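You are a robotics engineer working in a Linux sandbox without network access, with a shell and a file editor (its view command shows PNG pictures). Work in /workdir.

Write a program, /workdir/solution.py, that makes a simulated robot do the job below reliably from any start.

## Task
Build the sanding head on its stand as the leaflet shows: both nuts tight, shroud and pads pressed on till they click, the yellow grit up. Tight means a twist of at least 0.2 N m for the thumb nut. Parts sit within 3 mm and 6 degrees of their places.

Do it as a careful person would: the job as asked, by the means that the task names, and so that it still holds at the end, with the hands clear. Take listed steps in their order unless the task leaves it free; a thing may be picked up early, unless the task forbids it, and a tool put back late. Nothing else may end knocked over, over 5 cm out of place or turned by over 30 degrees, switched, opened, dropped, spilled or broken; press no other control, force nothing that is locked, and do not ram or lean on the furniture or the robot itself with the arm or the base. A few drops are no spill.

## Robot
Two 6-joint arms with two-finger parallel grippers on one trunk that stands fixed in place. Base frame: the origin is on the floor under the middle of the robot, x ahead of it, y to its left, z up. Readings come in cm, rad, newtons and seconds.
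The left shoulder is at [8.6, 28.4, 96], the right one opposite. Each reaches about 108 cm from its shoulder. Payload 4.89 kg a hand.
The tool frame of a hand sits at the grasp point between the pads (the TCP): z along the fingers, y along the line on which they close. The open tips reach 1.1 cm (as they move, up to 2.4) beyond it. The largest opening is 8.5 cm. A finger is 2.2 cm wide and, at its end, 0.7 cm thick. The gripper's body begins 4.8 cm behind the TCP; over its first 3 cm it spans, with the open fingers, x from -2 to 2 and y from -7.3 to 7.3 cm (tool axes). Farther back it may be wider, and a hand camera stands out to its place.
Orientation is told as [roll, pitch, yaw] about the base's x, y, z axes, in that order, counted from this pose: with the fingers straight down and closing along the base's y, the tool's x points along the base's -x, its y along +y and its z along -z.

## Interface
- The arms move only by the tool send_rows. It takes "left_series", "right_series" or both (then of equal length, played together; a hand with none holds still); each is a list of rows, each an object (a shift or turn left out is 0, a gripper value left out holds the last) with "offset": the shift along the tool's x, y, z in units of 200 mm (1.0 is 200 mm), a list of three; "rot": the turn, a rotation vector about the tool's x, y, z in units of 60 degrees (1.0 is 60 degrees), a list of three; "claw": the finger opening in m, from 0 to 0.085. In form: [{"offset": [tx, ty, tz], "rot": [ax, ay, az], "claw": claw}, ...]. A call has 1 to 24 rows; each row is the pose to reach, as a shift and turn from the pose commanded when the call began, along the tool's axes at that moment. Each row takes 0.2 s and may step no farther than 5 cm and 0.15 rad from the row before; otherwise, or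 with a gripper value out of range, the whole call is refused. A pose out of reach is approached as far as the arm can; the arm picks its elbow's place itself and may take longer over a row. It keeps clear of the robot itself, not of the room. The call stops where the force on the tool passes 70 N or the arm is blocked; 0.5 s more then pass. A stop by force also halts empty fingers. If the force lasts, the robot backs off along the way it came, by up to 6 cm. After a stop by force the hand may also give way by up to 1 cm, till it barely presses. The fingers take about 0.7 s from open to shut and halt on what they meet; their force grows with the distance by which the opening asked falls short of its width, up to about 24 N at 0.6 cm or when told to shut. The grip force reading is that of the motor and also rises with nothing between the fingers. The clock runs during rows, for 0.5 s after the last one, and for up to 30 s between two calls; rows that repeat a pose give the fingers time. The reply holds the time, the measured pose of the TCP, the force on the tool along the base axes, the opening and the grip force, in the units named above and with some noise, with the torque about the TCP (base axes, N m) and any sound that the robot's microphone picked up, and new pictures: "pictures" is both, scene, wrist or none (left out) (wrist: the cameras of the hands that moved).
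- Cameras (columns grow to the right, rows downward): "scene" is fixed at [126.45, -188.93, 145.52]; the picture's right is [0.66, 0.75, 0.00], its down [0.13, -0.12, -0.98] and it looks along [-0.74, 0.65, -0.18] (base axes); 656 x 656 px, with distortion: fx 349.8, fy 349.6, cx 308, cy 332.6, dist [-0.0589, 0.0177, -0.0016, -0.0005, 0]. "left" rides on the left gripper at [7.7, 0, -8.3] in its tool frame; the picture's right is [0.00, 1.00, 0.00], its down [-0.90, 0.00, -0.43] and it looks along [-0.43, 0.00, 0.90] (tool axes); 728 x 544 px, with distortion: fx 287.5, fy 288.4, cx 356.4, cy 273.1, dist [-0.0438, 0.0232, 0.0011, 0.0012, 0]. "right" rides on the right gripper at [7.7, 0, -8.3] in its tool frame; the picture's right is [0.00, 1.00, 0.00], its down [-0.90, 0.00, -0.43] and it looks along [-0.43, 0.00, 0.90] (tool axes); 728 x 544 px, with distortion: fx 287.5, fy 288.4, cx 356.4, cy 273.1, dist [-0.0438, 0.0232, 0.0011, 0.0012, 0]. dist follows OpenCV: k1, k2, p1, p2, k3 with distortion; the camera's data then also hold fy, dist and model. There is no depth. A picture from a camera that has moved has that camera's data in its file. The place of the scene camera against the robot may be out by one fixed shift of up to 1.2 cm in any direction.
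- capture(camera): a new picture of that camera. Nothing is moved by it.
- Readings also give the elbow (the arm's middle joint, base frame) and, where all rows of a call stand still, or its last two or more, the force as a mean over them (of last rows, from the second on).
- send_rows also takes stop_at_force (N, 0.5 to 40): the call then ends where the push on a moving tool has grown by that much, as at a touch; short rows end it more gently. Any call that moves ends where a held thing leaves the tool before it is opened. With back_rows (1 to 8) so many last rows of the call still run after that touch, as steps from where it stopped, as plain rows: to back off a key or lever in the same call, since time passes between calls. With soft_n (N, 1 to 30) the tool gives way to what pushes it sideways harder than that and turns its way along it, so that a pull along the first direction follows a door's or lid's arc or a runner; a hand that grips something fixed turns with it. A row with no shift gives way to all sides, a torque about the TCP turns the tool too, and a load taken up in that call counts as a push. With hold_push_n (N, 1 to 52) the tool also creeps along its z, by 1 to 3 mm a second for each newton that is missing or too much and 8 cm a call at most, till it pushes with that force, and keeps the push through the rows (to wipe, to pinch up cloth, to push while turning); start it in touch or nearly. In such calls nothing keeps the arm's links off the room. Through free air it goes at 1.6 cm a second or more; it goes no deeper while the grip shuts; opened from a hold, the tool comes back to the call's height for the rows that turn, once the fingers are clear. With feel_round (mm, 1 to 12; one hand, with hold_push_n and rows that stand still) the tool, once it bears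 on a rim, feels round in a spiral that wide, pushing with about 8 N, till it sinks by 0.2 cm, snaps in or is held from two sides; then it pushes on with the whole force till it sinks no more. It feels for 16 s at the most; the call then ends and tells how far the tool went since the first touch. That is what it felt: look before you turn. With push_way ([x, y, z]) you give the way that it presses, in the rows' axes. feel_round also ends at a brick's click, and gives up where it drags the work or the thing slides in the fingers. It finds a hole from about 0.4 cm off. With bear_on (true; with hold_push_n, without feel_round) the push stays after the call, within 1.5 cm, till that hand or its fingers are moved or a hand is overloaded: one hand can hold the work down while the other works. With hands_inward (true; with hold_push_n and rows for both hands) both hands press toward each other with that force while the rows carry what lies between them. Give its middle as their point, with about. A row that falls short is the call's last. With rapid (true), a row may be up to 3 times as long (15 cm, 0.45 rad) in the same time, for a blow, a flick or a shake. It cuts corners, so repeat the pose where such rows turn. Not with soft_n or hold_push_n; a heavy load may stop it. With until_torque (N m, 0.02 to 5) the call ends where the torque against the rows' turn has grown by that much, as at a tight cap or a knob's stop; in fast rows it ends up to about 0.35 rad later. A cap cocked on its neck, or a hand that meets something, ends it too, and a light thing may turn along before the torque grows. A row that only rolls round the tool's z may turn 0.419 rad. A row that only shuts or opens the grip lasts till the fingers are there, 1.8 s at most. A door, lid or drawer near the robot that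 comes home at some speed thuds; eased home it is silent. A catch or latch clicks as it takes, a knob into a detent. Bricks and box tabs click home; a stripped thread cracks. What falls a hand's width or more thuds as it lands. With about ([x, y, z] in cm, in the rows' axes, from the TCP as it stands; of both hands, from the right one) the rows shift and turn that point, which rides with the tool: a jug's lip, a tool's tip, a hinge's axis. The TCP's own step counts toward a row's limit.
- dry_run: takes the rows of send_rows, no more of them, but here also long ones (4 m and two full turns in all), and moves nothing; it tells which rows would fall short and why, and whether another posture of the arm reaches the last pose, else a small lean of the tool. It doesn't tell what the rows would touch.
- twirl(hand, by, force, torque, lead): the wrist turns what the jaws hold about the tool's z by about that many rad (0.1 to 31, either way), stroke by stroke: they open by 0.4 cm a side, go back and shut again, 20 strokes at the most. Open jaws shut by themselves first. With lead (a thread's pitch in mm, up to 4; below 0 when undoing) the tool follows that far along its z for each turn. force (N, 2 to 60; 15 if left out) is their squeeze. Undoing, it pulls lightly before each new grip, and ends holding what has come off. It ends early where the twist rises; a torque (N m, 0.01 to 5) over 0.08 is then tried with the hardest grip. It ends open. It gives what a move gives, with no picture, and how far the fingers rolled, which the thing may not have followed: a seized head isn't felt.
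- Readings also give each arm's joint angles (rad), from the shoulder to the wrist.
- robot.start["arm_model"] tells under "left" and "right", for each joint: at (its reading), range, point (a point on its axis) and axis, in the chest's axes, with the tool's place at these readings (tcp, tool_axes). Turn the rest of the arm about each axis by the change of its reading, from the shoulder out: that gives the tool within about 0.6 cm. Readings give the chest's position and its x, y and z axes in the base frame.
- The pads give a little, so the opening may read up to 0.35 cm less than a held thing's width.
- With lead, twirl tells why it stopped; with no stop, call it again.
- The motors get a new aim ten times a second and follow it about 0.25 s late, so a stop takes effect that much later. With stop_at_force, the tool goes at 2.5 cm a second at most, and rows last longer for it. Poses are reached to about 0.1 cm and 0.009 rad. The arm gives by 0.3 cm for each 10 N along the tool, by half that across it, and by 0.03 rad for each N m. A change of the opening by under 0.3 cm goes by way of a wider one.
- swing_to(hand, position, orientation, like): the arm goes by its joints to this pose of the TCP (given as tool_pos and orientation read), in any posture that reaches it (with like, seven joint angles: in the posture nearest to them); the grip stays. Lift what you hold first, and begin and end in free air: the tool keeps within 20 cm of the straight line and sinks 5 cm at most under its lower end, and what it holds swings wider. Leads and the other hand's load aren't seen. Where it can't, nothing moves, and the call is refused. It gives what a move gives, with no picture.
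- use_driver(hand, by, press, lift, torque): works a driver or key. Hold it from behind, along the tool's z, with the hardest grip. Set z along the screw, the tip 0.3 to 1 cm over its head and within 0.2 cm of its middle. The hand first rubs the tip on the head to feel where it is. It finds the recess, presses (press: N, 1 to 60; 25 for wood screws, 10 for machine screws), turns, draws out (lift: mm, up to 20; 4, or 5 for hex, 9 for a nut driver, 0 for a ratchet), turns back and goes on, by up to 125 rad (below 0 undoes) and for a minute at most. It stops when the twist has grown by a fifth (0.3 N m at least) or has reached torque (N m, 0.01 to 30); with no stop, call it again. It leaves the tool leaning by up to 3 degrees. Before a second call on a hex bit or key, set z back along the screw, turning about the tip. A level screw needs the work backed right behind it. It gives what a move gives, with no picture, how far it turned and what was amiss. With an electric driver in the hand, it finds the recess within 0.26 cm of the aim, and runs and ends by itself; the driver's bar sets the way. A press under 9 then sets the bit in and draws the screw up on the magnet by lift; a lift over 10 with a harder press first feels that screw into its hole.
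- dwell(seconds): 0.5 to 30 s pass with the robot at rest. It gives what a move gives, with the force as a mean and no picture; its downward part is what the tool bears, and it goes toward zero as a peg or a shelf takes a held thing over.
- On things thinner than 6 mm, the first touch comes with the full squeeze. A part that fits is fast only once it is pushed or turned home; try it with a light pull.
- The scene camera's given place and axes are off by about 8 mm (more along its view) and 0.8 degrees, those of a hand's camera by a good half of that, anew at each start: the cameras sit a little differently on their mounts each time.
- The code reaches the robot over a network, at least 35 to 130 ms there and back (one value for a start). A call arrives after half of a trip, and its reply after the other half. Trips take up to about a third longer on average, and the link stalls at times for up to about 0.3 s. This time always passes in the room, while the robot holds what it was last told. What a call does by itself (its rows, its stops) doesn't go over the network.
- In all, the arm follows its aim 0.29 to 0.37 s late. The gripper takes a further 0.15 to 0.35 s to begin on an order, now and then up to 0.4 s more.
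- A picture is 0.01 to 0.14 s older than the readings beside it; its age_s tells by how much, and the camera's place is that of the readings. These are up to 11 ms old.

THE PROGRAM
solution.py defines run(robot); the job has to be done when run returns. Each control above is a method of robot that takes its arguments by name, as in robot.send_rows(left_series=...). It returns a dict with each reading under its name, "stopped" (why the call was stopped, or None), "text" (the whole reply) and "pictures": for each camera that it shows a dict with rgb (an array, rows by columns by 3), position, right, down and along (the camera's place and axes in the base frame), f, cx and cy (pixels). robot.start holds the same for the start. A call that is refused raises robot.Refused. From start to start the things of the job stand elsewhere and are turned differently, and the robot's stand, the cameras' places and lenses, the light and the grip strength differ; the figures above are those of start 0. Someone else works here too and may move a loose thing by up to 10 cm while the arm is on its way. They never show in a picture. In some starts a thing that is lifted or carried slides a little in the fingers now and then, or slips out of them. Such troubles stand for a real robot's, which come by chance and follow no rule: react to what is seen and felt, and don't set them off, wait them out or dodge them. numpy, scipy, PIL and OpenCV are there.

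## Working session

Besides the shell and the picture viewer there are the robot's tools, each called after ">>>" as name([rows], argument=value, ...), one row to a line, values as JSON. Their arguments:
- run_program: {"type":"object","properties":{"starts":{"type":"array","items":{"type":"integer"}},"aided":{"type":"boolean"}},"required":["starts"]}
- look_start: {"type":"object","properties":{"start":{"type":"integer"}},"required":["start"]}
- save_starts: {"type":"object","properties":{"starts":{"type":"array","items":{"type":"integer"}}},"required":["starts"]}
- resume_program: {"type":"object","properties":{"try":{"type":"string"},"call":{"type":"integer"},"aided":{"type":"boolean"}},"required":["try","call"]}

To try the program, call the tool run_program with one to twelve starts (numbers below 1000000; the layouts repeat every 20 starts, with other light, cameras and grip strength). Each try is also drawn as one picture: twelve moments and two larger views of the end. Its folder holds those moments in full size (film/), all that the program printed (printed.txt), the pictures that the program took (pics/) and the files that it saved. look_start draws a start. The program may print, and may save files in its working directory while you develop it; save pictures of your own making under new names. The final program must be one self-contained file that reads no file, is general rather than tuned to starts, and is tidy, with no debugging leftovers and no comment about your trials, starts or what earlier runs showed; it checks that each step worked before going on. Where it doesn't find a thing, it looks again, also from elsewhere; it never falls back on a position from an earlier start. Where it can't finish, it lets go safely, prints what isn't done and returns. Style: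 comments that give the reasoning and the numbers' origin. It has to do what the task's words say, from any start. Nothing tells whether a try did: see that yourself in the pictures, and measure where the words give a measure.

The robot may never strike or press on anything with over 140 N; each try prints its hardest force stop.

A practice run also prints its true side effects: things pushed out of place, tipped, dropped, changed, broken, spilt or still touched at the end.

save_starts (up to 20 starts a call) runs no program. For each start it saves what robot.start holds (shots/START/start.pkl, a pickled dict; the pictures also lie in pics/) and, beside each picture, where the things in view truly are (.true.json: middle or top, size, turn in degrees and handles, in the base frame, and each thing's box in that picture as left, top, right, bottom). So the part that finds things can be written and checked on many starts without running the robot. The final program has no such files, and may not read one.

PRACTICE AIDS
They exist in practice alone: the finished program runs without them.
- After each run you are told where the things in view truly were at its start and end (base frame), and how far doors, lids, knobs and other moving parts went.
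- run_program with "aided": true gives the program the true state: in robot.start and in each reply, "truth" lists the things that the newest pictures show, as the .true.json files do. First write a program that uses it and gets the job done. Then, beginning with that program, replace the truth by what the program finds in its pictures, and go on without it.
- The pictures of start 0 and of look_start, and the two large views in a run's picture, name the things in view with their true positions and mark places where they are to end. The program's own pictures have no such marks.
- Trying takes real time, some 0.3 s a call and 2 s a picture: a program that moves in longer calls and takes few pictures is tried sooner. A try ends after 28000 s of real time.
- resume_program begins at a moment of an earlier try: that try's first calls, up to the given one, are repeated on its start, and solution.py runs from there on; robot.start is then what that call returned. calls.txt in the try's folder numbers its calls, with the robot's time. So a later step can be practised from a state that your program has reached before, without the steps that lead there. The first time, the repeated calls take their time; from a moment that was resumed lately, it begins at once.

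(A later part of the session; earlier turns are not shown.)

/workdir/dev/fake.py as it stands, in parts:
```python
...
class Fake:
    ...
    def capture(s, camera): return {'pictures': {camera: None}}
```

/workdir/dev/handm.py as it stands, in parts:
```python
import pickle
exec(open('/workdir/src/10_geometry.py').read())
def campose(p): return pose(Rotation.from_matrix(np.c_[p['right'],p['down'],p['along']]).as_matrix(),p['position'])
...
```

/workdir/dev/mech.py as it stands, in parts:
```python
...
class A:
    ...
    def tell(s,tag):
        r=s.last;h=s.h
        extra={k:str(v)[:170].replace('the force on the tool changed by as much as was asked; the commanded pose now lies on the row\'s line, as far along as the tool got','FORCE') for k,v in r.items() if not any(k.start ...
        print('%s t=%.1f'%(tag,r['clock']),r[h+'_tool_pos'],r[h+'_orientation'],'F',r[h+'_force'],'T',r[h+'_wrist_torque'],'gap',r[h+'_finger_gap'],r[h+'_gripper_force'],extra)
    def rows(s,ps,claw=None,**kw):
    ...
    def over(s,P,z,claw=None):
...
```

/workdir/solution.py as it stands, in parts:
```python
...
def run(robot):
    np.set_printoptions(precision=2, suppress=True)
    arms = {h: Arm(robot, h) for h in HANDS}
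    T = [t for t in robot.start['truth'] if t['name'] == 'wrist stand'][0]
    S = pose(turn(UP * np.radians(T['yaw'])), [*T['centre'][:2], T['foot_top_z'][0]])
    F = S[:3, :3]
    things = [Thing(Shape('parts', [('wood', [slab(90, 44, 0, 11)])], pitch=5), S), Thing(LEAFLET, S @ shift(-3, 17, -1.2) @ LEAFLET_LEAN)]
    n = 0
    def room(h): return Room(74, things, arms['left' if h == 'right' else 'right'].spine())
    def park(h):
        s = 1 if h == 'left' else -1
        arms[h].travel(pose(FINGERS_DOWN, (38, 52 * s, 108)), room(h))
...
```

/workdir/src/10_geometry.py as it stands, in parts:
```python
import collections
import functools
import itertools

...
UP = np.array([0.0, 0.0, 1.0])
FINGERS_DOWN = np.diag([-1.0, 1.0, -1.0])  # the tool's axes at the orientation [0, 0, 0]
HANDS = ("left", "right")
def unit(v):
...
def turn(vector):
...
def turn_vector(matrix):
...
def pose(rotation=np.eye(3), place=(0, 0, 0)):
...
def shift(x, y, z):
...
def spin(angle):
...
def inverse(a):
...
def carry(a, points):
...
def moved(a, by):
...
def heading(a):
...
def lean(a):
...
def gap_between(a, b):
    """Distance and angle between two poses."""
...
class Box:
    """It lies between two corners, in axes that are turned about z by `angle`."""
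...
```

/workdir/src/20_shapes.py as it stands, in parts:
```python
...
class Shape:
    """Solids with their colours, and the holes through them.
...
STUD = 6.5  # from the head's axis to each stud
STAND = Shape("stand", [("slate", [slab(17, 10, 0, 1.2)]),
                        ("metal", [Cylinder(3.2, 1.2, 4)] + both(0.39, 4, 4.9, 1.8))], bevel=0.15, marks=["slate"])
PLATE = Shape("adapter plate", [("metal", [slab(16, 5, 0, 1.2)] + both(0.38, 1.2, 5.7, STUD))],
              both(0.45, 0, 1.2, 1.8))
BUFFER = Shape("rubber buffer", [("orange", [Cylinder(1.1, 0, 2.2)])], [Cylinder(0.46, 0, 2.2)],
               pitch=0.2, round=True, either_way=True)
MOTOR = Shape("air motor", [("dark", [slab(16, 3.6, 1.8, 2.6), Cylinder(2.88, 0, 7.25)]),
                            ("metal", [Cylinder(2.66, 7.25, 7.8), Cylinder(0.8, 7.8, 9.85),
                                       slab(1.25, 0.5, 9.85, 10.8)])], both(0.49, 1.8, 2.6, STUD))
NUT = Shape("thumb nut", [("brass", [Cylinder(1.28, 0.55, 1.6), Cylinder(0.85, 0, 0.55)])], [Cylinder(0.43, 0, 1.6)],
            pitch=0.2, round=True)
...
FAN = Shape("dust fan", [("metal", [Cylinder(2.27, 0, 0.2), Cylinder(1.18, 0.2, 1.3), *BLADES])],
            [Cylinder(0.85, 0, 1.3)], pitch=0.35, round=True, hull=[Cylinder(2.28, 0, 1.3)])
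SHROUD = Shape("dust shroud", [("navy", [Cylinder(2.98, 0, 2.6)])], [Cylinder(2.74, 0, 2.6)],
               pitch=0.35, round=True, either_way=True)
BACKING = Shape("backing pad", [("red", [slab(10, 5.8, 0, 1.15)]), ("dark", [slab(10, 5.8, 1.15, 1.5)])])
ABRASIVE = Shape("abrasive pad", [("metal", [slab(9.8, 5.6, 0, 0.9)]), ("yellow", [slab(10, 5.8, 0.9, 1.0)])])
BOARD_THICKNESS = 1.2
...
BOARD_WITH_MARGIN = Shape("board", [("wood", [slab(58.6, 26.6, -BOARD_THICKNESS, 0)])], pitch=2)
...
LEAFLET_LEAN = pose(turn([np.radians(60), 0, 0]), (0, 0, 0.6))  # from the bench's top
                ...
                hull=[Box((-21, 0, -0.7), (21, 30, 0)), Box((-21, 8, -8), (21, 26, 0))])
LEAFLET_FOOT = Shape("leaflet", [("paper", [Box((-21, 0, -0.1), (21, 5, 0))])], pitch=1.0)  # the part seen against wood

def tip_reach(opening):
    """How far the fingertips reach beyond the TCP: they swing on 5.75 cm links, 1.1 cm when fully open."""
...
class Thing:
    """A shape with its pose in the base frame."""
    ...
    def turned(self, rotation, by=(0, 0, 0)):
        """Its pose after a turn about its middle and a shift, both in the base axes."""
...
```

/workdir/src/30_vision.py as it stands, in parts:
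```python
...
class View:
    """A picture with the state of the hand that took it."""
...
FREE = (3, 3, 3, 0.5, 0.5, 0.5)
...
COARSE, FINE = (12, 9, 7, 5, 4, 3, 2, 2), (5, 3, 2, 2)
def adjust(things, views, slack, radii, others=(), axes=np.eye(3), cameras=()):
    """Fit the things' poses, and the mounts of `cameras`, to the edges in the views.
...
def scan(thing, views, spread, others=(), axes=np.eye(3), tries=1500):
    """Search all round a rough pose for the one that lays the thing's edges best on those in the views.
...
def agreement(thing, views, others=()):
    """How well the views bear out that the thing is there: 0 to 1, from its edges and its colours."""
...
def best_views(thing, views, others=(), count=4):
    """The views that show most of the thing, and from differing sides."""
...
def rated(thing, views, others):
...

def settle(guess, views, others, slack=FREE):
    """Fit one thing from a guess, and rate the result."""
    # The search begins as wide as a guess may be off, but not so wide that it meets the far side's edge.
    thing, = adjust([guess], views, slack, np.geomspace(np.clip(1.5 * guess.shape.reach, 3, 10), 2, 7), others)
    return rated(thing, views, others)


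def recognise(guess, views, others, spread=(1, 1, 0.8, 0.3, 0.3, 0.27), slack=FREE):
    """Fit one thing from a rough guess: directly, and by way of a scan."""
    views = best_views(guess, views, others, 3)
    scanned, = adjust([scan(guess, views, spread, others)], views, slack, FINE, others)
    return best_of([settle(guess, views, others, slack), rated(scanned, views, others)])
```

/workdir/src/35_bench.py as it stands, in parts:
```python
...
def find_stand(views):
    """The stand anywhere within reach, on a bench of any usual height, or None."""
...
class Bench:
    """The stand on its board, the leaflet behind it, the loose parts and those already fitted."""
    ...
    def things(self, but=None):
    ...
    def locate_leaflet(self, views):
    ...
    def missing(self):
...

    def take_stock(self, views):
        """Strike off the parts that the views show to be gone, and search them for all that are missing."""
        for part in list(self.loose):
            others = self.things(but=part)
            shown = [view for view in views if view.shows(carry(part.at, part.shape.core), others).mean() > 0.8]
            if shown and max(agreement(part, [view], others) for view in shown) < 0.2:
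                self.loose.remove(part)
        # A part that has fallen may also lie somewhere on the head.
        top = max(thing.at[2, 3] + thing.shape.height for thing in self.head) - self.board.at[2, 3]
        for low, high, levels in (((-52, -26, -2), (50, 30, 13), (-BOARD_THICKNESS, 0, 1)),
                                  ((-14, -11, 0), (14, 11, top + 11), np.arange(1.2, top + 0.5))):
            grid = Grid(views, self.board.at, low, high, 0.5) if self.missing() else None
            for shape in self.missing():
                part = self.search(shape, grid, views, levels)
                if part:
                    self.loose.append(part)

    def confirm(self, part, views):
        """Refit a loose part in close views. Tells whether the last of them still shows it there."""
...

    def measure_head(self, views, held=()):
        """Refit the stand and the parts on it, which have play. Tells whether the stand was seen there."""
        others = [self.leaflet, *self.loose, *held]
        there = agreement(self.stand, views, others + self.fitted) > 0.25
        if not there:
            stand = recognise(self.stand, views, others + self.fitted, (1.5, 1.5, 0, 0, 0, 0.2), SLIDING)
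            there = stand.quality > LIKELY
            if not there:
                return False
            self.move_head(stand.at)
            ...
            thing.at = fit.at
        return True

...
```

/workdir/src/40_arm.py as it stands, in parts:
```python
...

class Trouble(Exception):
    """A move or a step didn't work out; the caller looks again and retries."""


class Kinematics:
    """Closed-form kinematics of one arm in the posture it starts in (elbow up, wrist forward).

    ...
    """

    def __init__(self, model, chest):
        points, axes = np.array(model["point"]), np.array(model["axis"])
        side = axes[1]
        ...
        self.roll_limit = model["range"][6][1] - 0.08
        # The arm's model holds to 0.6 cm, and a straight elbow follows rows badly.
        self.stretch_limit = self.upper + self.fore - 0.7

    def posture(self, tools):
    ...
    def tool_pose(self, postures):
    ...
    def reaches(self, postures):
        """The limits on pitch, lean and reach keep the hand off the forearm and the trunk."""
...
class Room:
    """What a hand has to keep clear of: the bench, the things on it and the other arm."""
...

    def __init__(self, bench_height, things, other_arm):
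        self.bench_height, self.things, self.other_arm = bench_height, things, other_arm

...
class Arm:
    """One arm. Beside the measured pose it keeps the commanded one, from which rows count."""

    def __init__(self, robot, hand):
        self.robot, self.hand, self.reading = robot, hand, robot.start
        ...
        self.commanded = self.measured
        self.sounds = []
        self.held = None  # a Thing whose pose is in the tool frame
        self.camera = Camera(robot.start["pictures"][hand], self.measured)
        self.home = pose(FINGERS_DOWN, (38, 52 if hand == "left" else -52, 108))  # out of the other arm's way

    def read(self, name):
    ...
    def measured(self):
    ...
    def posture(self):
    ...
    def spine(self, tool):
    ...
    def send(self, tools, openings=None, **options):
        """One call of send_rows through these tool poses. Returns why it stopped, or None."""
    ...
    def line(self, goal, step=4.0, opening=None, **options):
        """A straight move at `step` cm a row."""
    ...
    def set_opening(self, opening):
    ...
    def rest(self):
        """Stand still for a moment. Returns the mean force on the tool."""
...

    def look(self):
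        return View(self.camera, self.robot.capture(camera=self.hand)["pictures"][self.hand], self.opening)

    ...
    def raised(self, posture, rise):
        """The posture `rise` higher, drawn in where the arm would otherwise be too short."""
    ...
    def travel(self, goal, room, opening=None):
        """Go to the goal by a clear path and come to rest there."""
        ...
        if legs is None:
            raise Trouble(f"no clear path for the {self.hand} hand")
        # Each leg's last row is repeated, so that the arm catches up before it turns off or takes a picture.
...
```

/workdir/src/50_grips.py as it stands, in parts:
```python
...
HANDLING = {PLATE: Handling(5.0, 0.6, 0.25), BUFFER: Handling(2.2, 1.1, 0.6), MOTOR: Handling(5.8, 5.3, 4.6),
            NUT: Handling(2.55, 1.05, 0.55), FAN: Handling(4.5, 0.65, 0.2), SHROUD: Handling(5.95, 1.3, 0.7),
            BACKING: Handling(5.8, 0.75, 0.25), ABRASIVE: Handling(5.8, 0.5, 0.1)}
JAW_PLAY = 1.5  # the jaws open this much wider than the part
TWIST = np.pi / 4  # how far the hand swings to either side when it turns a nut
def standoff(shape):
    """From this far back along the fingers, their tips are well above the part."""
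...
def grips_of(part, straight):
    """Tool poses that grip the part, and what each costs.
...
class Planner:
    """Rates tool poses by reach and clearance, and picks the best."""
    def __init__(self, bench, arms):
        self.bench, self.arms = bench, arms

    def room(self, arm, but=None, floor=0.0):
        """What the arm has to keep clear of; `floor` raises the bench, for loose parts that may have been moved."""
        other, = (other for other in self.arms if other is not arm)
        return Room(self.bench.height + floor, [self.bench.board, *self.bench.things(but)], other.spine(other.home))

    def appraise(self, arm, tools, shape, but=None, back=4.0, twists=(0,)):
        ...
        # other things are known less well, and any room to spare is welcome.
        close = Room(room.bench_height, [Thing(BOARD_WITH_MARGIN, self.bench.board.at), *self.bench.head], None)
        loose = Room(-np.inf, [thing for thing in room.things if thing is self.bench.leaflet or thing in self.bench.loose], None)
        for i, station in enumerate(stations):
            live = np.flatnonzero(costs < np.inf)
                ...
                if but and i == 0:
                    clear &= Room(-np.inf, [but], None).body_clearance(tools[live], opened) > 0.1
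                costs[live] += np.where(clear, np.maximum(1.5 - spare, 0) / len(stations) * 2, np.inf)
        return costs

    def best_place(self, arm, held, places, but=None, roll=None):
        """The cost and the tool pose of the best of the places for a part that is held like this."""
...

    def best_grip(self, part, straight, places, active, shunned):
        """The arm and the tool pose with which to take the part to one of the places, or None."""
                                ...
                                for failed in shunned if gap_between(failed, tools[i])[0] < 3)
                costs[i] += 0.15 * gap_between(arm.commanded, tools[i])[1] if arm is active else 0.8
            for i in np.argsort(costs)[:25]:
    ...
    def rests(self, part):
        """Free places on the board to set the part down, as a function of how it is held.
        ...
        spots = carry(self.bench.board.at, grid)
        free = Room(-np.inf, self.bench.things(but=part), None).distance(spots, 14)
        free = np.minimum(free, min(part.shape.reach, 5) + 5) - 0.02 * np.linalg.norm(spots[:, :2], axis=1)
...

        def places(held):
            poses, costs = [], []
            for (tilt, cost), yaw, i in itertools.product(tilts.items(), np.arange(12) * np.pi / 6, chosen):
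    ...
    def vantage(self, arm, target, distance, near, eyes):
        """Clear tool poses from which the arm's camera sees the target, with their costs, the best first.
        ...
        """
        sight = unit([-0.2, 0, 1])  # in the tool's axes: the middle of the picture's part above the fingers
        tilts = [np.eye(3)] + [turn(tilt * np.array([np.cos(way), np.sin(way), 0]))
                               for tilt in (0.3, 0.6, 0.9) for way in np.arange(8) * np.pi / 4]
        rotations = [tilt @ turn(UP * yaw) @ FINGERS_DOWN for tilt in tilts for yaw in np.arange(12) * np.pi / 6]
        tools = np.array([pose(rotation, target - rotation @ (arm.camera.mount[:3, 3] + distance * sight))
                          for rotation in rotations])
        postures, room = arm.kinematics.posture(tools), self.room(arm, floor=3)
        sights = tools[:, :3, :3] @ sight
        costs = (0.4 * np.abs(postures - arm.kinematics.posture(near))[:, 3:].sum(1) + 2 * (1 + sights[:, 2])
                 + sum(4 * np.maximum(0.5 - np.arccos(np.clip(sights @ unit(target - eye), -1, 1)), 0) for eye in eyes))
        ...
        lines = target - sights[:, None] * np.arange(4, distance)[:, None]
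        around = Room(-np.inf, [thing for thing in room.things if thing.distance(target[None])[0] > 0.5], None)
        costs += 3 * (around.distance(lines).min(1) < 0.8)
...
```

```bash
cd /workdir; python3 - <<'EOF'
p='/workdir/src/50_grips.py'; s=open(p).read()
s=s.replace('''        self.bench, self.arms = bench, arms
''','''        self.bench, self.arms = bench, arms
        self.active = arms[0]  # the arm at work; it goes home before the other one begins
''')
s=s.replace('''        return Room(self.bench.height + floor, [self.bench.board, *self.bench.things(but)], other.spine(other.home))''','''        return Room(self.bench.height + floor, [self.bench.board, *self.bench.things(but)],
                    other.spine(other.home if other is self.active else other.commanded))''')
s=s.replace('''        close = Room(room.bench_height, [Thing(BOARD_WITH_MARGIN, self.bench.board.at), *self.bench.head], None)
        loose = Room(-np.inf, [thing for thing in room.things if thing is self.bench.leaflet or thing in self.bench.loose], None)
''','''        head = [thing for thing in self.bench.head if thing is not but]
        close = Room(self.bench.height, [Thing(BOARD_WITH_MARGIN, self.bench.board.at), *head])
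        loose = Room(things=[thing for thing in self.bench.things(but) if thing not in head])
''')
s=s.replace("Room(-np.inf, [but], None)","Room(things=[but])").replace("Room(-np.inf, self.bench.things(but=part), None)","Room(things=self.bench.things(but=part))")
s=s.replace("Room(-np.inf, [thing for thing in room.things if thing.distance(target[None])[0] > 0.5], None)","Room(things=[thing for thing in room.things if thing.distance(target[None])[0] > 0.5])")
s=s.replace("def best_grip(self, part, straight, places, active, shunned):","def best_grip(self, part, straight, places, shunned=()):").replace("if arm is active else 0.8","if arm is self.active else 0.8")
s=s.replace('''        sight = unit([-0.2, 0, 1])  # in the tool's axes: the middle of the picture's part above the fingers
''','')
s=s.replace('''        tools = np.array([pose(rotation, target - rotation @ (arm.camera.mount[:3, 3] + distance * sight))
                          for rotation in rotations])''','''        tools = np.array([arm.aimed(rotation, target, distance) for rotation in rotations])''').replace("tools[:, :3, :3] @ sight\n","tools[:, :3, :3] @ SIGHT\n")
s=s.replace('''        free = Room(things=self.bench.things(but=part)).distance(spots, 14)
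        free = np.minimum(free, min''','''        others = Room(things=self.bench.things(but=part))
        free = np.minimum(others.distance(spots, 14), min''').replace('''        others = Room(things=self.bench.things(but=part))

        def places''','''
        def places''')
open(p,'w').write(s)
p='/workdir/src/40_arm.py'; s=open(p).read()
s=s.replace("def __init__(self, bench_height, things, other_arm):","def __init__(self, bench_height=-np.inf, things=(), other_arm=None):")
s=s.replace('''class Trouble(Exception):''','''SIGHT = unit([-0.2, 0, 1])  # in the tool's axes: through the middle of the picture's part above the fingers


class Trouble(Exception):''')
s=s.replace('''    def look(self):''','''    def aimed(self, rotation, target, distance):
        """The tool pose, so turned, that has the target in full view at that distance from the camera."""
        return pose(rotation, target - rotation @ (self.camera.mount[:3, 3] + distance * SIGHT))

    def look(self):''')
s=s.replace("def __init__(self, robot, hand):","def __init__(self, robot, hand, sounds):").replace("self.sounds = []","self.sounds = sounds")
open(p,'w').write(s)
p='/workdir/src/20_shapes.py'; s=open(p).read()
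s=s.replace('''LEAFLET_FOOT =''','''LEAFLET_ANYWHERE = Shape("leaflet", [("paper", [Box((-45, 0, -8), (45, 30, 0))])], pitch=4)  # shunned till it is found
LEAFLET_FOOT =''')
open(p,'w').write(s)
EOF
cat > src/60_job.py <<'EOF'


# ----------------------------------------------------------------------------------------------
# The job
# ----------------------------------------------------------------------------------------------

# The leaflet's steps. `place` is the part's seat on its support. `entry` is how far above that it
# meets the pins, studs or spindle that it has to fit, and `rest` how high it stays when merely laid
# on. `finish` is what makes it fast.
Step = collections.namedtuple("Step", "shape support place entry rest finish")
STEPS = (Step(PLATE, STAND, (0, 0, 4.0), 1.0, 0, None),
         Step(BUFFER, PLATE, (STUD, 0, 1.2), 4.6, 0, None), Step(BUFFER, PLATE, (-STUD, 0, 1.2), 4.6, 0, None),
         Step(MOTOR, PLATE, (0, 0, 1.6), 2.4, 0, None),
         Step(NUT, PLATE, (STUD, 0, 4.2), 1.6, 0.7, "tighten"), Step(NUT, PLATE, (-STUD, 0, 4.2), 1.6, 0.7, "tighten"),
         Step(FAN, MOTOR, (0, 0, 7.8), 2.05, 0, None),
         Step(SHROUD, MOTOR, (0, 0, 7.0), 0.8, 0.2, "press"),
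         Step(BACKING, MOTOR, (0, 0, 9.8), 1.0, 0.1, "press"),
         Step(ABRASIVE, BACKING, (0, 0, 1.5), 0.1, 0, "press"))

GENTLE = 2.5  # N; the bare plate tips when a stud's end bears about 3 N
THREAD_PITCH = 0.125
TIGHT = 0.32  # N m; the 0.2 that is asked for, and a margin of several times the sensor's noise
# Where to try again when a part meets a rim: the holes have 0.05 to 0.1 cm of play all round.
PECKS = [np.zeros(3)] * 2 + [radius * np.array([np.cos(angle), np.sin(angle), 0])
                             for radius, count in ((0.09, 6), (0.18, 11)) for angle in np.arange(count) * 2 * np.pi / count]
# The calibrating views of the stand, in its axes: distance, the hand's heading, and its tilt (degrees).
STAND_VIEWS = ((24, 25, (22, 0, 0)), (24, 25, (0, 25, 0)), (20, 90, (0, 0, 0)), (24, 155, (0, -25, 0)), (24, 155, (22, 0, 0)))


class Stuck(Exception):
    """A step has failed too often."""


class Job:
    def __init__(self, robot):
        self.robot, self.sounds = robot, []
        self.arms = [Arm(robot, hand, self.sounds) for hand in HANDS]
        self.bench = self.planner = None
        self.floor = 12.5  # how high over the bench unknown things may reach: the motor on the board
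        self.focus = None  # where the trouble was, till it has been looked into
        self.shunned = []  # grips that have failed
        self.undone = [f"{verb} the {step.shape.name}" for step in STEPS for verb in ("fit", step.finish) if verb]

    @property
    def arm(self):
        return self.planner.active

    # -- Moving and looking ------------------------------------------------------------------------

    def go(self, arm, goal, opening=None):
        if arm is not self.arm:
            self.go(self.arm, self.arm.home)
            self.planner.active = arm
        arm.travel(goal, self.planner.room(arm, floor=self.floor), opening)

    def look_at(self, target, distance, eyes=(), arm=None, near=None):
        """A picture of the target from another side than those of `eyes`."""
        options = [(cost + 1.5 * (candidate is not (arm or self.arm)), candidate, tool) for candidate in self.arms
                   for cost, tool in self.planner.vantage(candidate, target, distance,
                                                          candidate.commanded if near is None else near, eyes)[:4]]
        for _, candidate, tool in sorted(options, key=lambda option: option[0]):
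            try:
                self.go(candidate, tool)
                return candidate.look()
            except NoPath:
                continue
        raise Trouble("no hand can get a view of the place")

    def locate_stand(self):
        """Find the stand in the first pictures, or else from higher up. Returns the views."""
        views = [View(arm.camera, self.robot.start["pictures"][arm.hand], arm.opening) for arm in self.arms]
        lookouts = [(arm, other, (x, y * side, 116)) for x, y in ((52, 22), (35, 35), (68, 22))
                    for arm, other, side in ((*self.arms, 1), (*self.arms[::-1], -1))]
        while not (stand := find_stand(views)):
            if not lookouts:
                raise Stuck("the stand isn't to be seen")
            arm, other, place = lookouts.pop(0)
            # Nothing is known of the bench yet, so the hand stays as high as it began.
            arm.travel(pose(FINGERS_DOWN, place), Room(arm.measured[2, 3] - 5, (), other.spine(other.commanded)))
            views.append(arm.look())
        self.bench = Bench(stand)
        self.bench.leaflet = Thing(LEAFLET_ANYWHERE, stand.at @ shift(0, 16, -BOARD_THICKNESS) @ LEAFLET_LEAN)
        self.planner = Planner(self.bench, self.arms)
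        return views

    def survey(self):
        """Look over the bench with both hands, calibrate their cameras on the stand, and find the parts."""
        far, close = self.locate_stand(), []
        frame, cameras = self.bench.stand.at, [arm.camera for arm in self.arms]
        for arm, side in zip(self.arms[::-1], (1, -1)):
            plan = [(far, (side * u, -3, 0), 37, 90, (12, 0, 0)) for u in (27, 8)]
            for views, target, distance, yaw, tilt in plan + [(close, (0, 0, 3), *view) for view in STAND_VIEWS[::-side]]:
                rotation = frame[:3, :3] @ turn(np.radians(tilt)) @ turn(UP * np.radians(yaw)) @ FINGERS_DOWN
                tool = arm.aimed(rotation, carry(frame, target), distance)
                if arm.kinematics.reaches(arm.kinematics.posture(tool)):
                    with contextlib.suppress(NoPath):
                        self.go(arm, tool)
                        views.append(arm.look())
        # The mounts' errors shift the stand by up to 20 pixels in the close views, so the far ones go first.
        upright, views = (3, 3, 3, 1e-4, 1e-4, 0.5), far + close
        stand, = adjust([self.bench.stand], far, upright, COARSE, cameras=cameras)
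        stand, = adjust([stand], views, upright, (14, 12, 10, 8, 6, 5, 4, 3, 3, 2, 2, 2), cameras=cameras)
        if agreement(stand, close) < LIKELY:
            raise Trouble("the views of the stand don't agree")
        shunned, self.bench = self.bench.leaflet, Bench(stand)
        self.planner.bench = self.bench
        self.bench.leaflet = self.bench.locate_leaflet(views) or shunned
        self.bench.take_stock(views)
        # The parts lie all over the pictures, and so pin down how the cameras are turned.
        parts = [part for part in self.bench.loose if part.quality > SURE]
        fits = adjust([stand, *parts], views, [upright] + [(1, 1, 1, 0.02, 0.02, 0.1)] * len(parts), (4, 3, 2, 2),
                      [self.bench.leaflet], cameras=cameras)
        for thing, fit in zip([stand, *parts], fits):
            thing.at = fit.at
        self.bench.board.at, self.bench.height = stand.at, stand.at[2, 3] - BOARD_THICKNESS
        if self.bench.missing():
            self.take_stock()
        self.floor = 2.5  # the low parts, should one have been moved

    def take_stock(self, near=None):
        """Look afresh for what is missing: about the place `near`, then all over the bench, then more closely."""
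        board, views = self.bench.board.at, []
        rounds = [[(carry(board, (u, 0, 0)), 35) for u in (-28, -10, 10, 28)],
                  [(carry(board, (u, v * np.sign(u + 1), 0)), 27) for u in (-30, -15, 0, 15, 30) for v in (-12, 12)]]
        for spots in ([[(near, 27)] * 2] if near is not None else []) + rounds:
            for spot, distance in spots:
                with contextlib.suppress(Trouble):
                    eyes = [view.at[:3, 3] for view in views] if spots[0][0] is near else []
                    views.append(self.look_at(spot, distance, eyes))
            if views:
                self.bench.take_stock(views)
            if not self.bench.missing():
                return

    # -- Taking and setting down -------------------------------------------------------------------

    def take(self, part, straight, places):
        """Look at the part closely, grip it and lift it. Tells whether there was a grip to be had."""
        shape, self.focus = part.shape, part.middle
        opening, back = HANDLING[shape].width + JAW_PLAY, shift(0, 0, -standoff(shape))
        views = []
        for _ in range(5):
            choice = self.planner.best_grip(part, straight, places, self.shunned)
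            if choice is None:
                return False
            arm, tool = choice
            distance, angle = gap_between(arm.commanded, tool @ back)
            if len(views) > 1 and arm is self.arm and distance < 1.2 and angle < 0.3:
                break
            if views:
                self.go(arm, tool @ back, opening)
                views.append(arm.look())
            else:
                eye = carry(tool @ back, arm.camera.mount[:3, 3])
                views.append(self.look_at(part.middle, 17 + shape.reach / 2, [eye], arm, tool))
            if not self.bench.confirm(part, views[-3:]):
                self.bench.loose.remove(part)
                raise Trouble(f"the {shape.name} isn't where it was")
        else:
            raise Trouble(f"the views of the {shape.name} don't agree")
        self.shunned.append(tool)
        self.close_in(tool, shape)
        arm.set_opening(0)
        if not self.grips(shape):
            width = arm.opening
            self.let_go(shape)
            raise Trouble(f"the fingers shut to {width:.1f} cm, not on the {shape.name}")
        self.bench.loose.remove(part)
        arm.held = Thing(shape, inverse(arm.measured) @ part.at)
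        arm.held.at[1, 3] -= carry(arm.held.at, UP * HANDLING[shape].band)[1]  # the pads have centred it
        if straight:
            self.see_hold(arm.look(), False)
        self.shunned.pop()
        self.lift()
        return True

    def close_in(self, tool, shape):
        """From the standoff, slide the open fingers over the part, in stages that let the arm's aim settle."""
        self.arm.line(tool @ shift(0, 0, -standoff(shape)), opening=HANDLING[shape].width + JAW_PLAY)
        for back, pace in ((1.5, 0.5), (0.5, 0.3), (0, 0.2)):
            stopped = self.arm.line(tool @ shift(0, 0, -back), pace, stop_at_force=4)
            if stopped and gap_between(self.arm.measured, tool)[0] > 0.3:
                self.arm.line(tool @ shift(0, 0, -standoff(shape)), 1.0)
                raise Trouble(f"a finger met something by the {shape.name}")

    def grips(self, shape):
        """The pads give by up to 0.35 cm."""
        return -0.45 < self.arm.opening - HANDLING[shape].width < 0.3

    def check_grip(self):
        if not self.grips(self.arm.held.shape):
            raise Trouble(f"the {self.arm.held.shape.name} has slipped out")

    def see_hold(self, view, carried):
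        """Find how the part sits in the fingers.

        One picture tells its distance only by its size, and poorly. So its depth between the
        fingers is kept as it was gripped, unless the picture shows that it has slid.
        """
        held, axes = self.arm.held, view.tool[:3, :3]
        guess = Thing(held.shape, view.tool @ held.at)
        spinning = 0.27 if held.shape is FAN else 0.1 if held.shape is MOTOR else 0
        fit = recognise(guess, [view], [], (0.4, 0.15, 0, 0, 0.05, spinning), (0.3, 0.1, 1e-3, 0.01, 0.02, 0.02), axes)
        if carried and (np.linalg.norm(fit.middle - guess.middle) > 0.1 or fit.quality < 0.8 * held.quality):
            slid = recognise(guess, [view], [], (1, 0.15, 1, 0, 0.4, spinning), (0.5, 0.1, 0.5, 0.01, 0.2, 0.02), axes)
            fit = slid if slid.quality > 0.95 * fit.quality else fit
        if fit.quality < 0.2:
            raise Trouble(f"the {held.shape.name} can't be made out in the fingers")
        held.at, held.quality = inverse(view.tool) @ fit.at, fit.quality

    def lift(self):
        """Raise the hand till what it holds is off whatever it sat on."""
        arm, room = self.arm, self.planner.room(self.arm)
        points = carry(arm.commanded @ arm.held.at, arm.held.shape.skin)
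        rise = next((rise for rise in range(3, 9) if room.distance(points + UP * rise).min() > 1.2), 9)
        postures = arm.kinematics.posture(moved(arm.commanded, UP * rise))
        goal = arm.kinematics.tool_pose(arm.raised(postures, 0))
        stopped = arm.line(goal, 0.5, stop_at_force=14)  # well over the heaviest part's 5.3 N
        self.check_grip()
        if stopped:
            raise Trouble(f"the {arm.held.shape.name} is caught")

    def let_go(self, shape):
        self.arm.held = None
        self.arm.set_opening(HANDLING[shape].width + JAW_PLAY)
        self.arm.line(self.arm.commanded @ shift(0, 0, -standoff(shape)), 1.5)

    def set_down(self):
        """Stand the held part on a free place of the board, and look where it has come to rest."""
        arm, held = self.arm, self.arm.held
        cost, tool = self.planner.best_place(arm, held, self.planner.rests(Thing(held.shape, arm.commanded @ held.at)))
        if cost == np.inf:
            raise Trouble(f"there is no room to set the {held.shape.name} down")
        self.go(arm, moved(tool, UP * 3))
        self.check_grip()
        for height, pace in ((0.8, 0.4), (-1, 0.1)):
            if arm.line(moved(tool, UP * height), pace, stop_at_force=GENTLE):
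                break
        part = Thing(held.shape, tool @ held.at)
        self.let_go(held.shape)
        self.bench.loose.append(part)
        self.focus = part.middle
        if not self.bench.confirm(part, [self.look_at(part.middle, 20)]):
            self.bench.loose.remove(part)
            self.take_stock(self.focus)

    def stage(self, part):
        if not self.take(part, False, self.planner.rests(part)):
            raise Trouble(f"no hand can get at the {part.shape.name}")
        self.set_down()

    def draw_near(self):
        """Fetch parts that only a slanting hand can reach, while the head isn't yet in the forearm's way."""
        for part in list(self.bench.loose):
            tools = grips_of(part, True)[0] @ shift(0, 0, -standoff(part.shape))
            if lean(part.at) < 0.6 and not any(arm.kinematics.reaches(arm.kinematics.posture(tools)).any()
                                               for arm in self.arms):
                self.stage(part)

    # -- Fitting -----------------------------------------------------------------------------------

    def seat(self, step):
        support, = (thing for thing in self.bench.head if thing.shape is step.support)
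        at = support.at @ shift(*step.place)
        return moved(at, UP * (support.rest_height if False else 0))

    def hover(self, step):
        """How far above its seat the part is clear of all that it has to go over."""
        seat = self.seat(step)[:3, 3]
        points = np.vstack([carry(thing.at, thing.shape.skin) for thing in self.bench.head]) - seat
        return points[np.hypot(*points[:, :2].T) < step.shape.reach + 1, 2].max() + 1.3

    def seats(self, step):
        """The poses in which the part is on its seat, in the planner's form."""
        def places(held):
            seat = moved(self.seat(step), UP * step.rest)
            yaws = np.arange(24) * np.pi / 12 if step.shape.round else (0, np.pi)
            poses = np.array([seat @ spin(yaw) for yaw in yaws])
            # The camera should look past the motor at a nut's stud, not through it.
            eyes = (poses @ inverse(held.at) @ shift(8, 0, 0))[:, :2, 3] - self.bench.stand.at[:2, 3]
            costs = 0.2 * np.maximum(14 - np.linalg.norm(eyes, axis=1), 0) * (step.shape is NUT)
            return poses, costs, self.hover(step) + 1, (0,)
        return places

    def fit(self, step):
        """Fetch the step's part, put it on its seat, let go, and see that it sits there."""
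        for _ in range(4):
            if not any(part.shape is step.shape for part in self.bench.loose):
                self.take_stock()
            parts = [part for part in self.bench.loose if part.shape is step.shape]
            if not parts:
                raise Trouble(f"no {step.shape.name} is to be found")
            parts.sort(key=lambda part: lean(part.at) + 0.01 * np.linalg.norm(part.middle - self.seat(step)[:3, 3]))
            if any(self.take(part, True, self.seats(step)) for part in parts):
                break
            self.stage(parts[0])
        else:
            raise Trouble(f"the {step.shape.name} can't be gripped straight")
        self.sounds.clear()
        self.insert(step, self.line_up(step))
        placed = self.arm.measured @ self.arm.held.at
        self.let_go(step.shape)
        seat = self.seat(step)
        part = Thing(step.shape, moved(seat @ spin(heading(placed) - heading(seat)), UP * step.rest))
        self.inspect(step, part, step.rest)
        self.bench.fitted.append(part)

    def line_up(self, step):
        """Bring the part over its seat, and measure both in one picture. Returns the tool's pose for the seat."""
        arm = self.arm
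        for looks in range(4):
            cost, tool = self.planner.best_place(arm, arm.held, self.seats(step))
            if cost == np.inf:
                raise Trouble(f"the {step.shape.name} can't be fitted as it is held")
            above = moved(tool, UP * (self.hover(step) - step.rest))
            distance, angle = gap_between(arm.commanded, above)
            if looks and distance < 0.6 and angle < 0.08:
                return moved(tool, -UP * step.rest)
            self.go(arm, above)
            self.focus = self.seat(step)[:3, 3]
            self.check_grip()
            view = arm.look()
            self.see_hold(view, True)
            if not self.bench.measure_head([view], [Thing(step.shape, view.tool @ arm.held.at)]):
                raise Trouble("the stand isn't where it was")
        raise Trouble(f"the {step.shape.name} keeps shifting in the fingers")

    def insert(self, step, tool):
        """Lower the part lightly. Where it meets a rim, lift it and try a little to the side."""
        arm = self.arm

        def height():
            return arm.measured[2, 3] - tool[2, 3]

        for peck in PECKS:
            aim = moved(tool, peck)
            arm.line(moved(aim, UP * height()))
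            # Short rows at the entry, since a stop takes effect 0.3 s late.
            for level, pace in ((step.entry + 0.9, 0.35), (step.entry + 0.3, 0.2), (step.entry - 0.45, 0.07)):
                if level < height() - 0.1 and arm.line(moved(aim, UP * level), pace, stop_at_force=GENTLE):
                    break
            self.check_grip()
            if height() < max(step.entry - 0.25, step.rest + 0.35):
                break
            arm.line(moved(arm.commanded, UP * 0.4))
        else:
            arm.line(moved(tool, UP * self.hover(step)), 1.0)
            raise Trouble(f"the {step.shape.name} doesn't go on")
        # Further down it may rub. The hand then yields to the side, by the arm's 0.015 cm for each newton.
        for _ in range(6):
            if height() < step.rest + 0.1 or not arm.line(moved(aim, UP * (step.rest - 0.05)), 0.15, stop_at_force=GENTLE + 1):
                break
            aim[:2, 3] = arm.measured[:2, 3] + 0.015 * np.clip(arm.rest()[:2], -4, 4)
        self.check_grip()

    def inspect(self, step, part, rest):
        """See from two sides that the part is on its seat, at most `rest` above it, and measure the head anew."""
        self.focus = part.middle
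        views = [self.arm.look()]
        views.append(self.look_at(part.middle, 15 + part.shape.reach, [views[0].at[:3, 3]]))
        if not self.bench.measure_head(views, [] if part in self.bench.fitted else [part]):
            raise Trouble("the stand isn't where it was")
        others, seat = self.bench.things(but=part), self.seat(step)
        fit = recognise(part, views, others, (0.2, 0.2, 0.7, 0, 0, 0.27 * (part.shape is FAN)), (0.2, 0.2, 1, 1e-4, 1e-4, 0.05))
        aside, above = np.linalg.norm((fit.at - seat)[:2, 3]), (fit.at - seat)[2, 3]
        askew = 0 if part.shape.round else abs(np.sin(heading(fit.at) - heading(seat)))
        if fit.quality > LIKELY and aside < 0.22 and -0.25 < above < rest + 0.22 and askew < 0.06:
            part.at = moved(fit.at, UP * (min(max(above, 0), rest) - above))
            return
        if part in self.bench.fitted:
            raise Trouble(f"the {part.shape.name} stands {above:.2f} cm high and {aside:.2f} cm aside")
        fit = recognise(part, views, others)
        if fit.quality > LIKELY:
            self.bench.loose.append(fit)
        raise Trouble(f"the {part.shape.name} isn't on its seat")

    def grip_in_place(self, part, twists=(0,)):
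        """The arm and the tool pose for a straight grip on a fitted part."""
        choice = self.planner.best_grip(part, True, lambda held: ([part.at], np.zeros(1), standoff(part.shape), twists))
        if choice is None:
            raise Trouble(f"no hand can get at the {part.shape.name}")
        return choice

    def tighten(self, step):
        """Run the nut down in quarter turns, and then twist it up while reading the torque."""
        nut = self.bench.fitted[-1]
        arm, tool = self.grip_in_place(nut, (0, -TWIST, TWIST))
        self.go(arm, tool @ shift(0, 0, -standoff(NUT)), HANDLING[NUT].width + JAW_PLAY)
        self.close_in(tool, NUT)
        lowest = tool[2, 3] - (nut.at - self.seat(step))[2, 3]
        advance, opening, angle = THREAD_PITCH * TWIST / np.pi, HANDLING[NUT].width + 0.8, 0.0
        for _ in range(40):  # the thread takes about 23 strokes
            back = [tool @ spin(turned) for turned in np.linspace(angle, -TWIST, 6)]
            arm.send(back[:1] + back + back[-1:], [opening] * 7 + [0])
            if not self.grips(NUT):
                self.let_go(NUT)
                raise Trouble("the fingers have missed the nut")
            tool[:2, 3] += 0.008 * np.clip(arm.read("force")[:2], -5, 5)  # towards the stud's axis
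            rows = [moved(tool, -UP * advance * part) @ spin(TWIST * (2 * part - 1)) for part in np.linspace(0, 1, 9)]
            seated = arm.send(rows, until_torque=0.15)
            tool[2, 3] = max(tool[2, 3] - advance, lowest)
            torque = 0
            while (angle := turn_vector(inverse(tool) @ arm.commanded)[2]) < TWIST - 0.05 and seated and torque < TIGHT:
                arm.send([arm.commanded @ spin(0.04)] * 2)
                torque = arm.read("wrist_torque")[2]
            if torque >= TIGHT:
                break
        self.let_go(NUT)
        if torque < TIGHT:
            raise Trouble("the nut turns without getting tight")
        self.inspect(step, nut, 0)
        print(f"nut twisted to {torque:.2f} N m")

    def clicked(self):
        heard = " ".join(self.sounds)
        return heard.rfind("snap") > heard.rfind("pop")

    def press(self, step):
        """Push the part home with the fingertips, harder each time, till it clicks."""
        part = self.bench.fitted[-1]
        if not self.clicked():
            arm, tool = self.grip_in_place(part)
            opening = 5.0 if part.shape is SHROUD else 2.0  # on the shroud's rim, or near a pad's middle
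            tool[2, 3] = part.at[2, 3] + part.shape.height + tip_reach(opening)
            self.go(arm, moved(tool, UP * 3), opening)
            for force in (12, 20, 30):
                arm.line(moved(tool, UP * 0.4), 0.5)
                arm.line(moved(tool, -UP * 1.6), 0.08, stop_at_force=force)
                if self.clicked():
                    break
            arm.line(moved(tool, UP * 6), 1.0)
            if not self.clicked():
                raise Trouble(f"the {part.shape.name} doesn't click")
            self.inspect(step, part, 0)
        part.at[2, 3] = self.seat(step)[2, 3]

    # -- Seeing it through -------------------------------------------------------------------------

    def recover(self):
        """Get the hand free and empty, and look afresh where the trouble was."""
        arm = self.arm
        if arm.held and not self.grips(arm.held.shape):
            self.focus = np.r_[arm.measured[:2, 3], self.bench.height]
            arm.held = None
        if arm.held:
            self.lift()
            self.set_down()
        else:
            self.take_stock(self.focus)

    def persist(self, action, *arguments):
        """Try an action up to six times."""
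        for attempt in range(6):
            try:
                if attempt and self.planner:
                    self.recover()
                return action(*arguments)
            except (Trouble, self.robot.Refused) as trouble:
                print(f"trouble: {trouble}")
        raise Stuck("it has failed six times")

    def build(self):
        self.persist(self.survey)
        with contextlib.suppress(Stuck):
            self.persist(self.draw_near)
        for step in STEPS:
            for action in (self.fit, step.finish and getattr(self, step.finish)):
                if action:
                    self.persist(action, step)
                    print("done:", self.undone.pop(0))

    def withdraw(self):
        """Put down what is still held, and take the hands away."""
        if self.planner:
            with contextlib.suppress(Trouble, self.robot.Refused):
                if self.arm.held:
                    self.set_down()
            with contextlib.suppress(Trouble, self.robot.Refused):
                self.go(self.arm, self.arm.home)


def run(robot):
    job = Job(robot)
    try:
        job.build()
    except Stuck as reason:
        print(f"Giving up: {reason}. Not done: {', '.join(job.undone)}.")
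    finally:
        job.withdraw()
EOF
python3 - <<'EOF'
p='/workdir/src/60_job.py'; s=open(p).read()
s=s.replace('''        at = support.at @ shift(*step.place)
        return moved(at, UP * (support.rest_height if False else 0))
''','''        return support.at @ shift(*step.place)
''')
open(p,'w').write(s)
p='/workdir/src/10_geometry.py'; s=open(p).read()
s=s.replace("import collections\n","import collections\nimport contextlib\n")
open(p,'w').write(s)
p='/workdir/src/40_arm.py'; s=open(p).read()
s=s.replace('''class Kinematics:''','''class NoPath(Trouble):
    """A move couldn't be planned; nothing has moved."""


class Kinematics:''').replace('raise Trouble(f"no clear path','raise NoPath(f"no clear path')
open(p,'w').write(s)
p='/workdir/src/30_vision.py'; s=open(p).read()
s=s.replace("def settle(guess, views, others, slack=FREE):","def settle(guess, views, others, slack=FREE, axes=np.eye(3)):").replace("3, 10), 2, 7), others)","3, 10), 2, 7), others, axes)")
a=s.index('def recognise(')
s=s[:a]+'''def recognise(guess, views, others, spread=(1, 1, 0.8, 0.3, 0.3, 0.27), slack=FREE, axes=np.eye(3)):
    """Fit one thing from a rough guess: directly, and by way of a scan."""
    views = best_views(guess, views, others, 3)
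    direct = settle(guess, views, others, slack, axes)
    scanned, = adjust([scan(guess, views, spread, others, axes)], views, slack, FINE, others, axes)
    # Where the two are as good, the direct fit has the better claim: it has stayed nearer to the guess.
    return scanned if rated(scanned, views, others).quality > 1.04 * direct.quality else direct
'''
open(p,'w').write(s)
EOF
cat > dev/debug.py <<'EOF'


# ---- development hooks (never in the final file) ----
import pickle, time, traceback, builtins
np.set_printoptions(precision=2, suppress=True, linewidth=200)
_LOG = open('log.txt', 'w'); _S = dict(job=None, n=0, truth=[], t0=time.time())
def log(*a):
    job = _S['job']; t = max(arm.reading['clock'] for arm in job.arms) if job else 0
    builtins.print('%6.1f %4.0f' % (t, time.process_time()), *a, file=_LOG, flush=True)
def print(*a):
    log('>>', *a)
    if not str(a[0]).startswith('done'): builtins.print('%.0f' % max(arm.reading['clock'] for arm in _S['job'].arms), *a)
def _err(thing):
    ts = [t for t in _S['truth'] if t['name'] == thing.shape.name.replace('stand', 'wrist stand')]
    if not ts: return ''
    mid = thing.middle
    t = min(ts, key=lambda t: np.linalg.norm(mid - t['centre']))
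    return 'ERR %s tilt %.1f/%s yaw %.1f/%s' % (mid - t['centre'], np.degrees(lean(thing.at)), t['tilt'], np.degrees(heading(thing.at)), t['yaw'])
def _wrap(cls, name, after=None, before=None):
    f = getattr(cls, name)
    def g(self, *a, **k):
        if before: before(self, *a, **k)
        r = f(self, *a, **k)
        if after: after(self, r, *a, **k)
        return r
    setattr(cls, name, g)
def _look(self):
    r = self.robot.capture(camera=self.hand); _S['truth'] = r.get('truth') or []
    v = View(self.camera, r['pictures'][self.hand], self.opening); _S['n'] += 1; v.n = _S['n']
    pic = dict(r['pictures'][self.hand]); pic['rgb'] = cv2.imencode('.png', pic['rgb'])[1]
    job = _S['job']; b = job.bench
    state = [(t.shape.name, t.at.copy(), t in b.head) for t in b.things()] if b else []
    pickle.dump(dict(pic=pic, hand=self.hand, gap=self.opening, truth=_S['truth'], cor=self.camera.correction.copy(), mount=self.camera.mount, hues=list(self.camera.wood_hues), state=state, held=self.held and (self.held.shape.name, self.held.at.copy())), open('v%03d.pkl' % v.n, 'wb'))
    return v
Arm.look = _look
def _sent(self, r, tools, openings=None, **o):
    _S['calls'] = _S.get('calls', 0) + 1
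    if o or r or self.reading.get('heard'):
        log('    ', self.hand[0], len(tools), o or '', 'err', (self.measured - tools[-1])[:3, 3], 'z %.2f' % self.measured[2, 3], 'F', self.read('force'), 'T', self.read('wrist_torque'), 'gap', self.opening, (r or '')[:90].replace('stopped in row', 'STOP').replace('the force on the tool changed by as much as was asked', 'force'), self.reading.get('heard') or '')
_wrap(Arm, 'send', _sent)
_wrap(Job, '__init__', lambda s, r, *a: _S.update(job=s))
_wrap(Job, 'survey', lambda s, r: [log('stand', _err(s.bench.stand), [a.camera.correction for a in s.arms])] + [log('  ', p.shape.name, '%.2f' % p.quality, carry(inverse(s.bench.board.at), p.middle), '%.0f' % np.degrees(lean(p.at))) for p in s.bench.loose])
_wrap(Bench, 'confirm', lambda s, r, p, v: log('  confirm', p.shape.name, r, '%.2f' % p.quality, [getattr(x, 'n', 0) for x in v], _err(p)))
_wrap(Bench, 'take_stock', lambda s, r, v: log('  stock', len(v), 'missing', [m.name for m in s.missing()]))
_wrap(Bench, 'measure_head', lambda s, r, v, *a: log('  head', r, [getattr(x, 'n', 0) for x in v], ' | '.join(t.shape.name[-5:] + ' ' + _err(t)[4:].split(' tilt')[0] for t in s.head if t.shape in (STAND, PLATE, MOTOR, BACKING))))
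_wrap(Planner, 'best_grip', lambda s, r, p, st, *a: log('  grip', p.shape.name, 'straight' if st else 'pitched', r and (r[0].hand, 'lean %.0f yaw %.0f' % (180 - np.degrees(lean(r[1])), np.degrees(heading(r[1]))))))
def _hold(s, r, view, carried):
    h = s.arm.held; T = Thing(h.shape, view.tool @ h.at)
    free, = adjust([T], [view], (0.5, 0.1, 0.5, 0.01, 0.2, 0.02), (3, 2, 2, 2), axes=view.tool[:3, :3])
    log('  hold', view.n, h.shape.name, carried, 'q %.2f' % h.quality, 'mid', h.middle, 'axis', h.at[:2, 2] * 57.3, 'free', carry(inverse(view.tool), free.middle) - h.middle, (view.tool[:3, :3].T @ free.at[:3, 2])[:2] * 57.3, _err(T))
_wrap(Job, 'see_hold', _hold)
_wrap(Job, 'inspect', lambda s, r, step, p, rest: log('  inspected', p.shape.name, (p.at - s.seat(step))[:3, 3], _err(p)))
for _n in ('take', 'insert', 'set_down', 'recover', 'tighten', 'press', 'line_up', 'lift', 'take_stock'):
    _wrap(Job, _n, before=lambda s, *a, _n=_n, **k: log(_n))
_run = run
def run(robot):
    try: _run(robot)
    except Exception: log(traceback.format_exc()); raise
    job = _S['job']; builtins.print('END', 'undone', len(job.undone), 'clock %.0f cpu %.0f calls %d pics %d' % (max(arm.reading['clock'] for arm in job.arms), time.process_time(), _S['calls'], _S['n']))
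EOF
cat > build.sh <<'EOF'
#!/bin/bash
# ./build.sh [debug]
cd /workdir; cat src/[0-9]*.py > solution.py; [ "$1" = debug ] && cat dev/debug.py >> solution.py; python3 -m py_compile solution.py && wc -l solution.py
EOF
chmod +x build.sh; ./build.sh debug; python3 --version; python3 -m pyflakes solution.py 2>&1 | head
```

```text
1888 solution.py
Python 3.13.15
python3.13: No module named pyflakes
```

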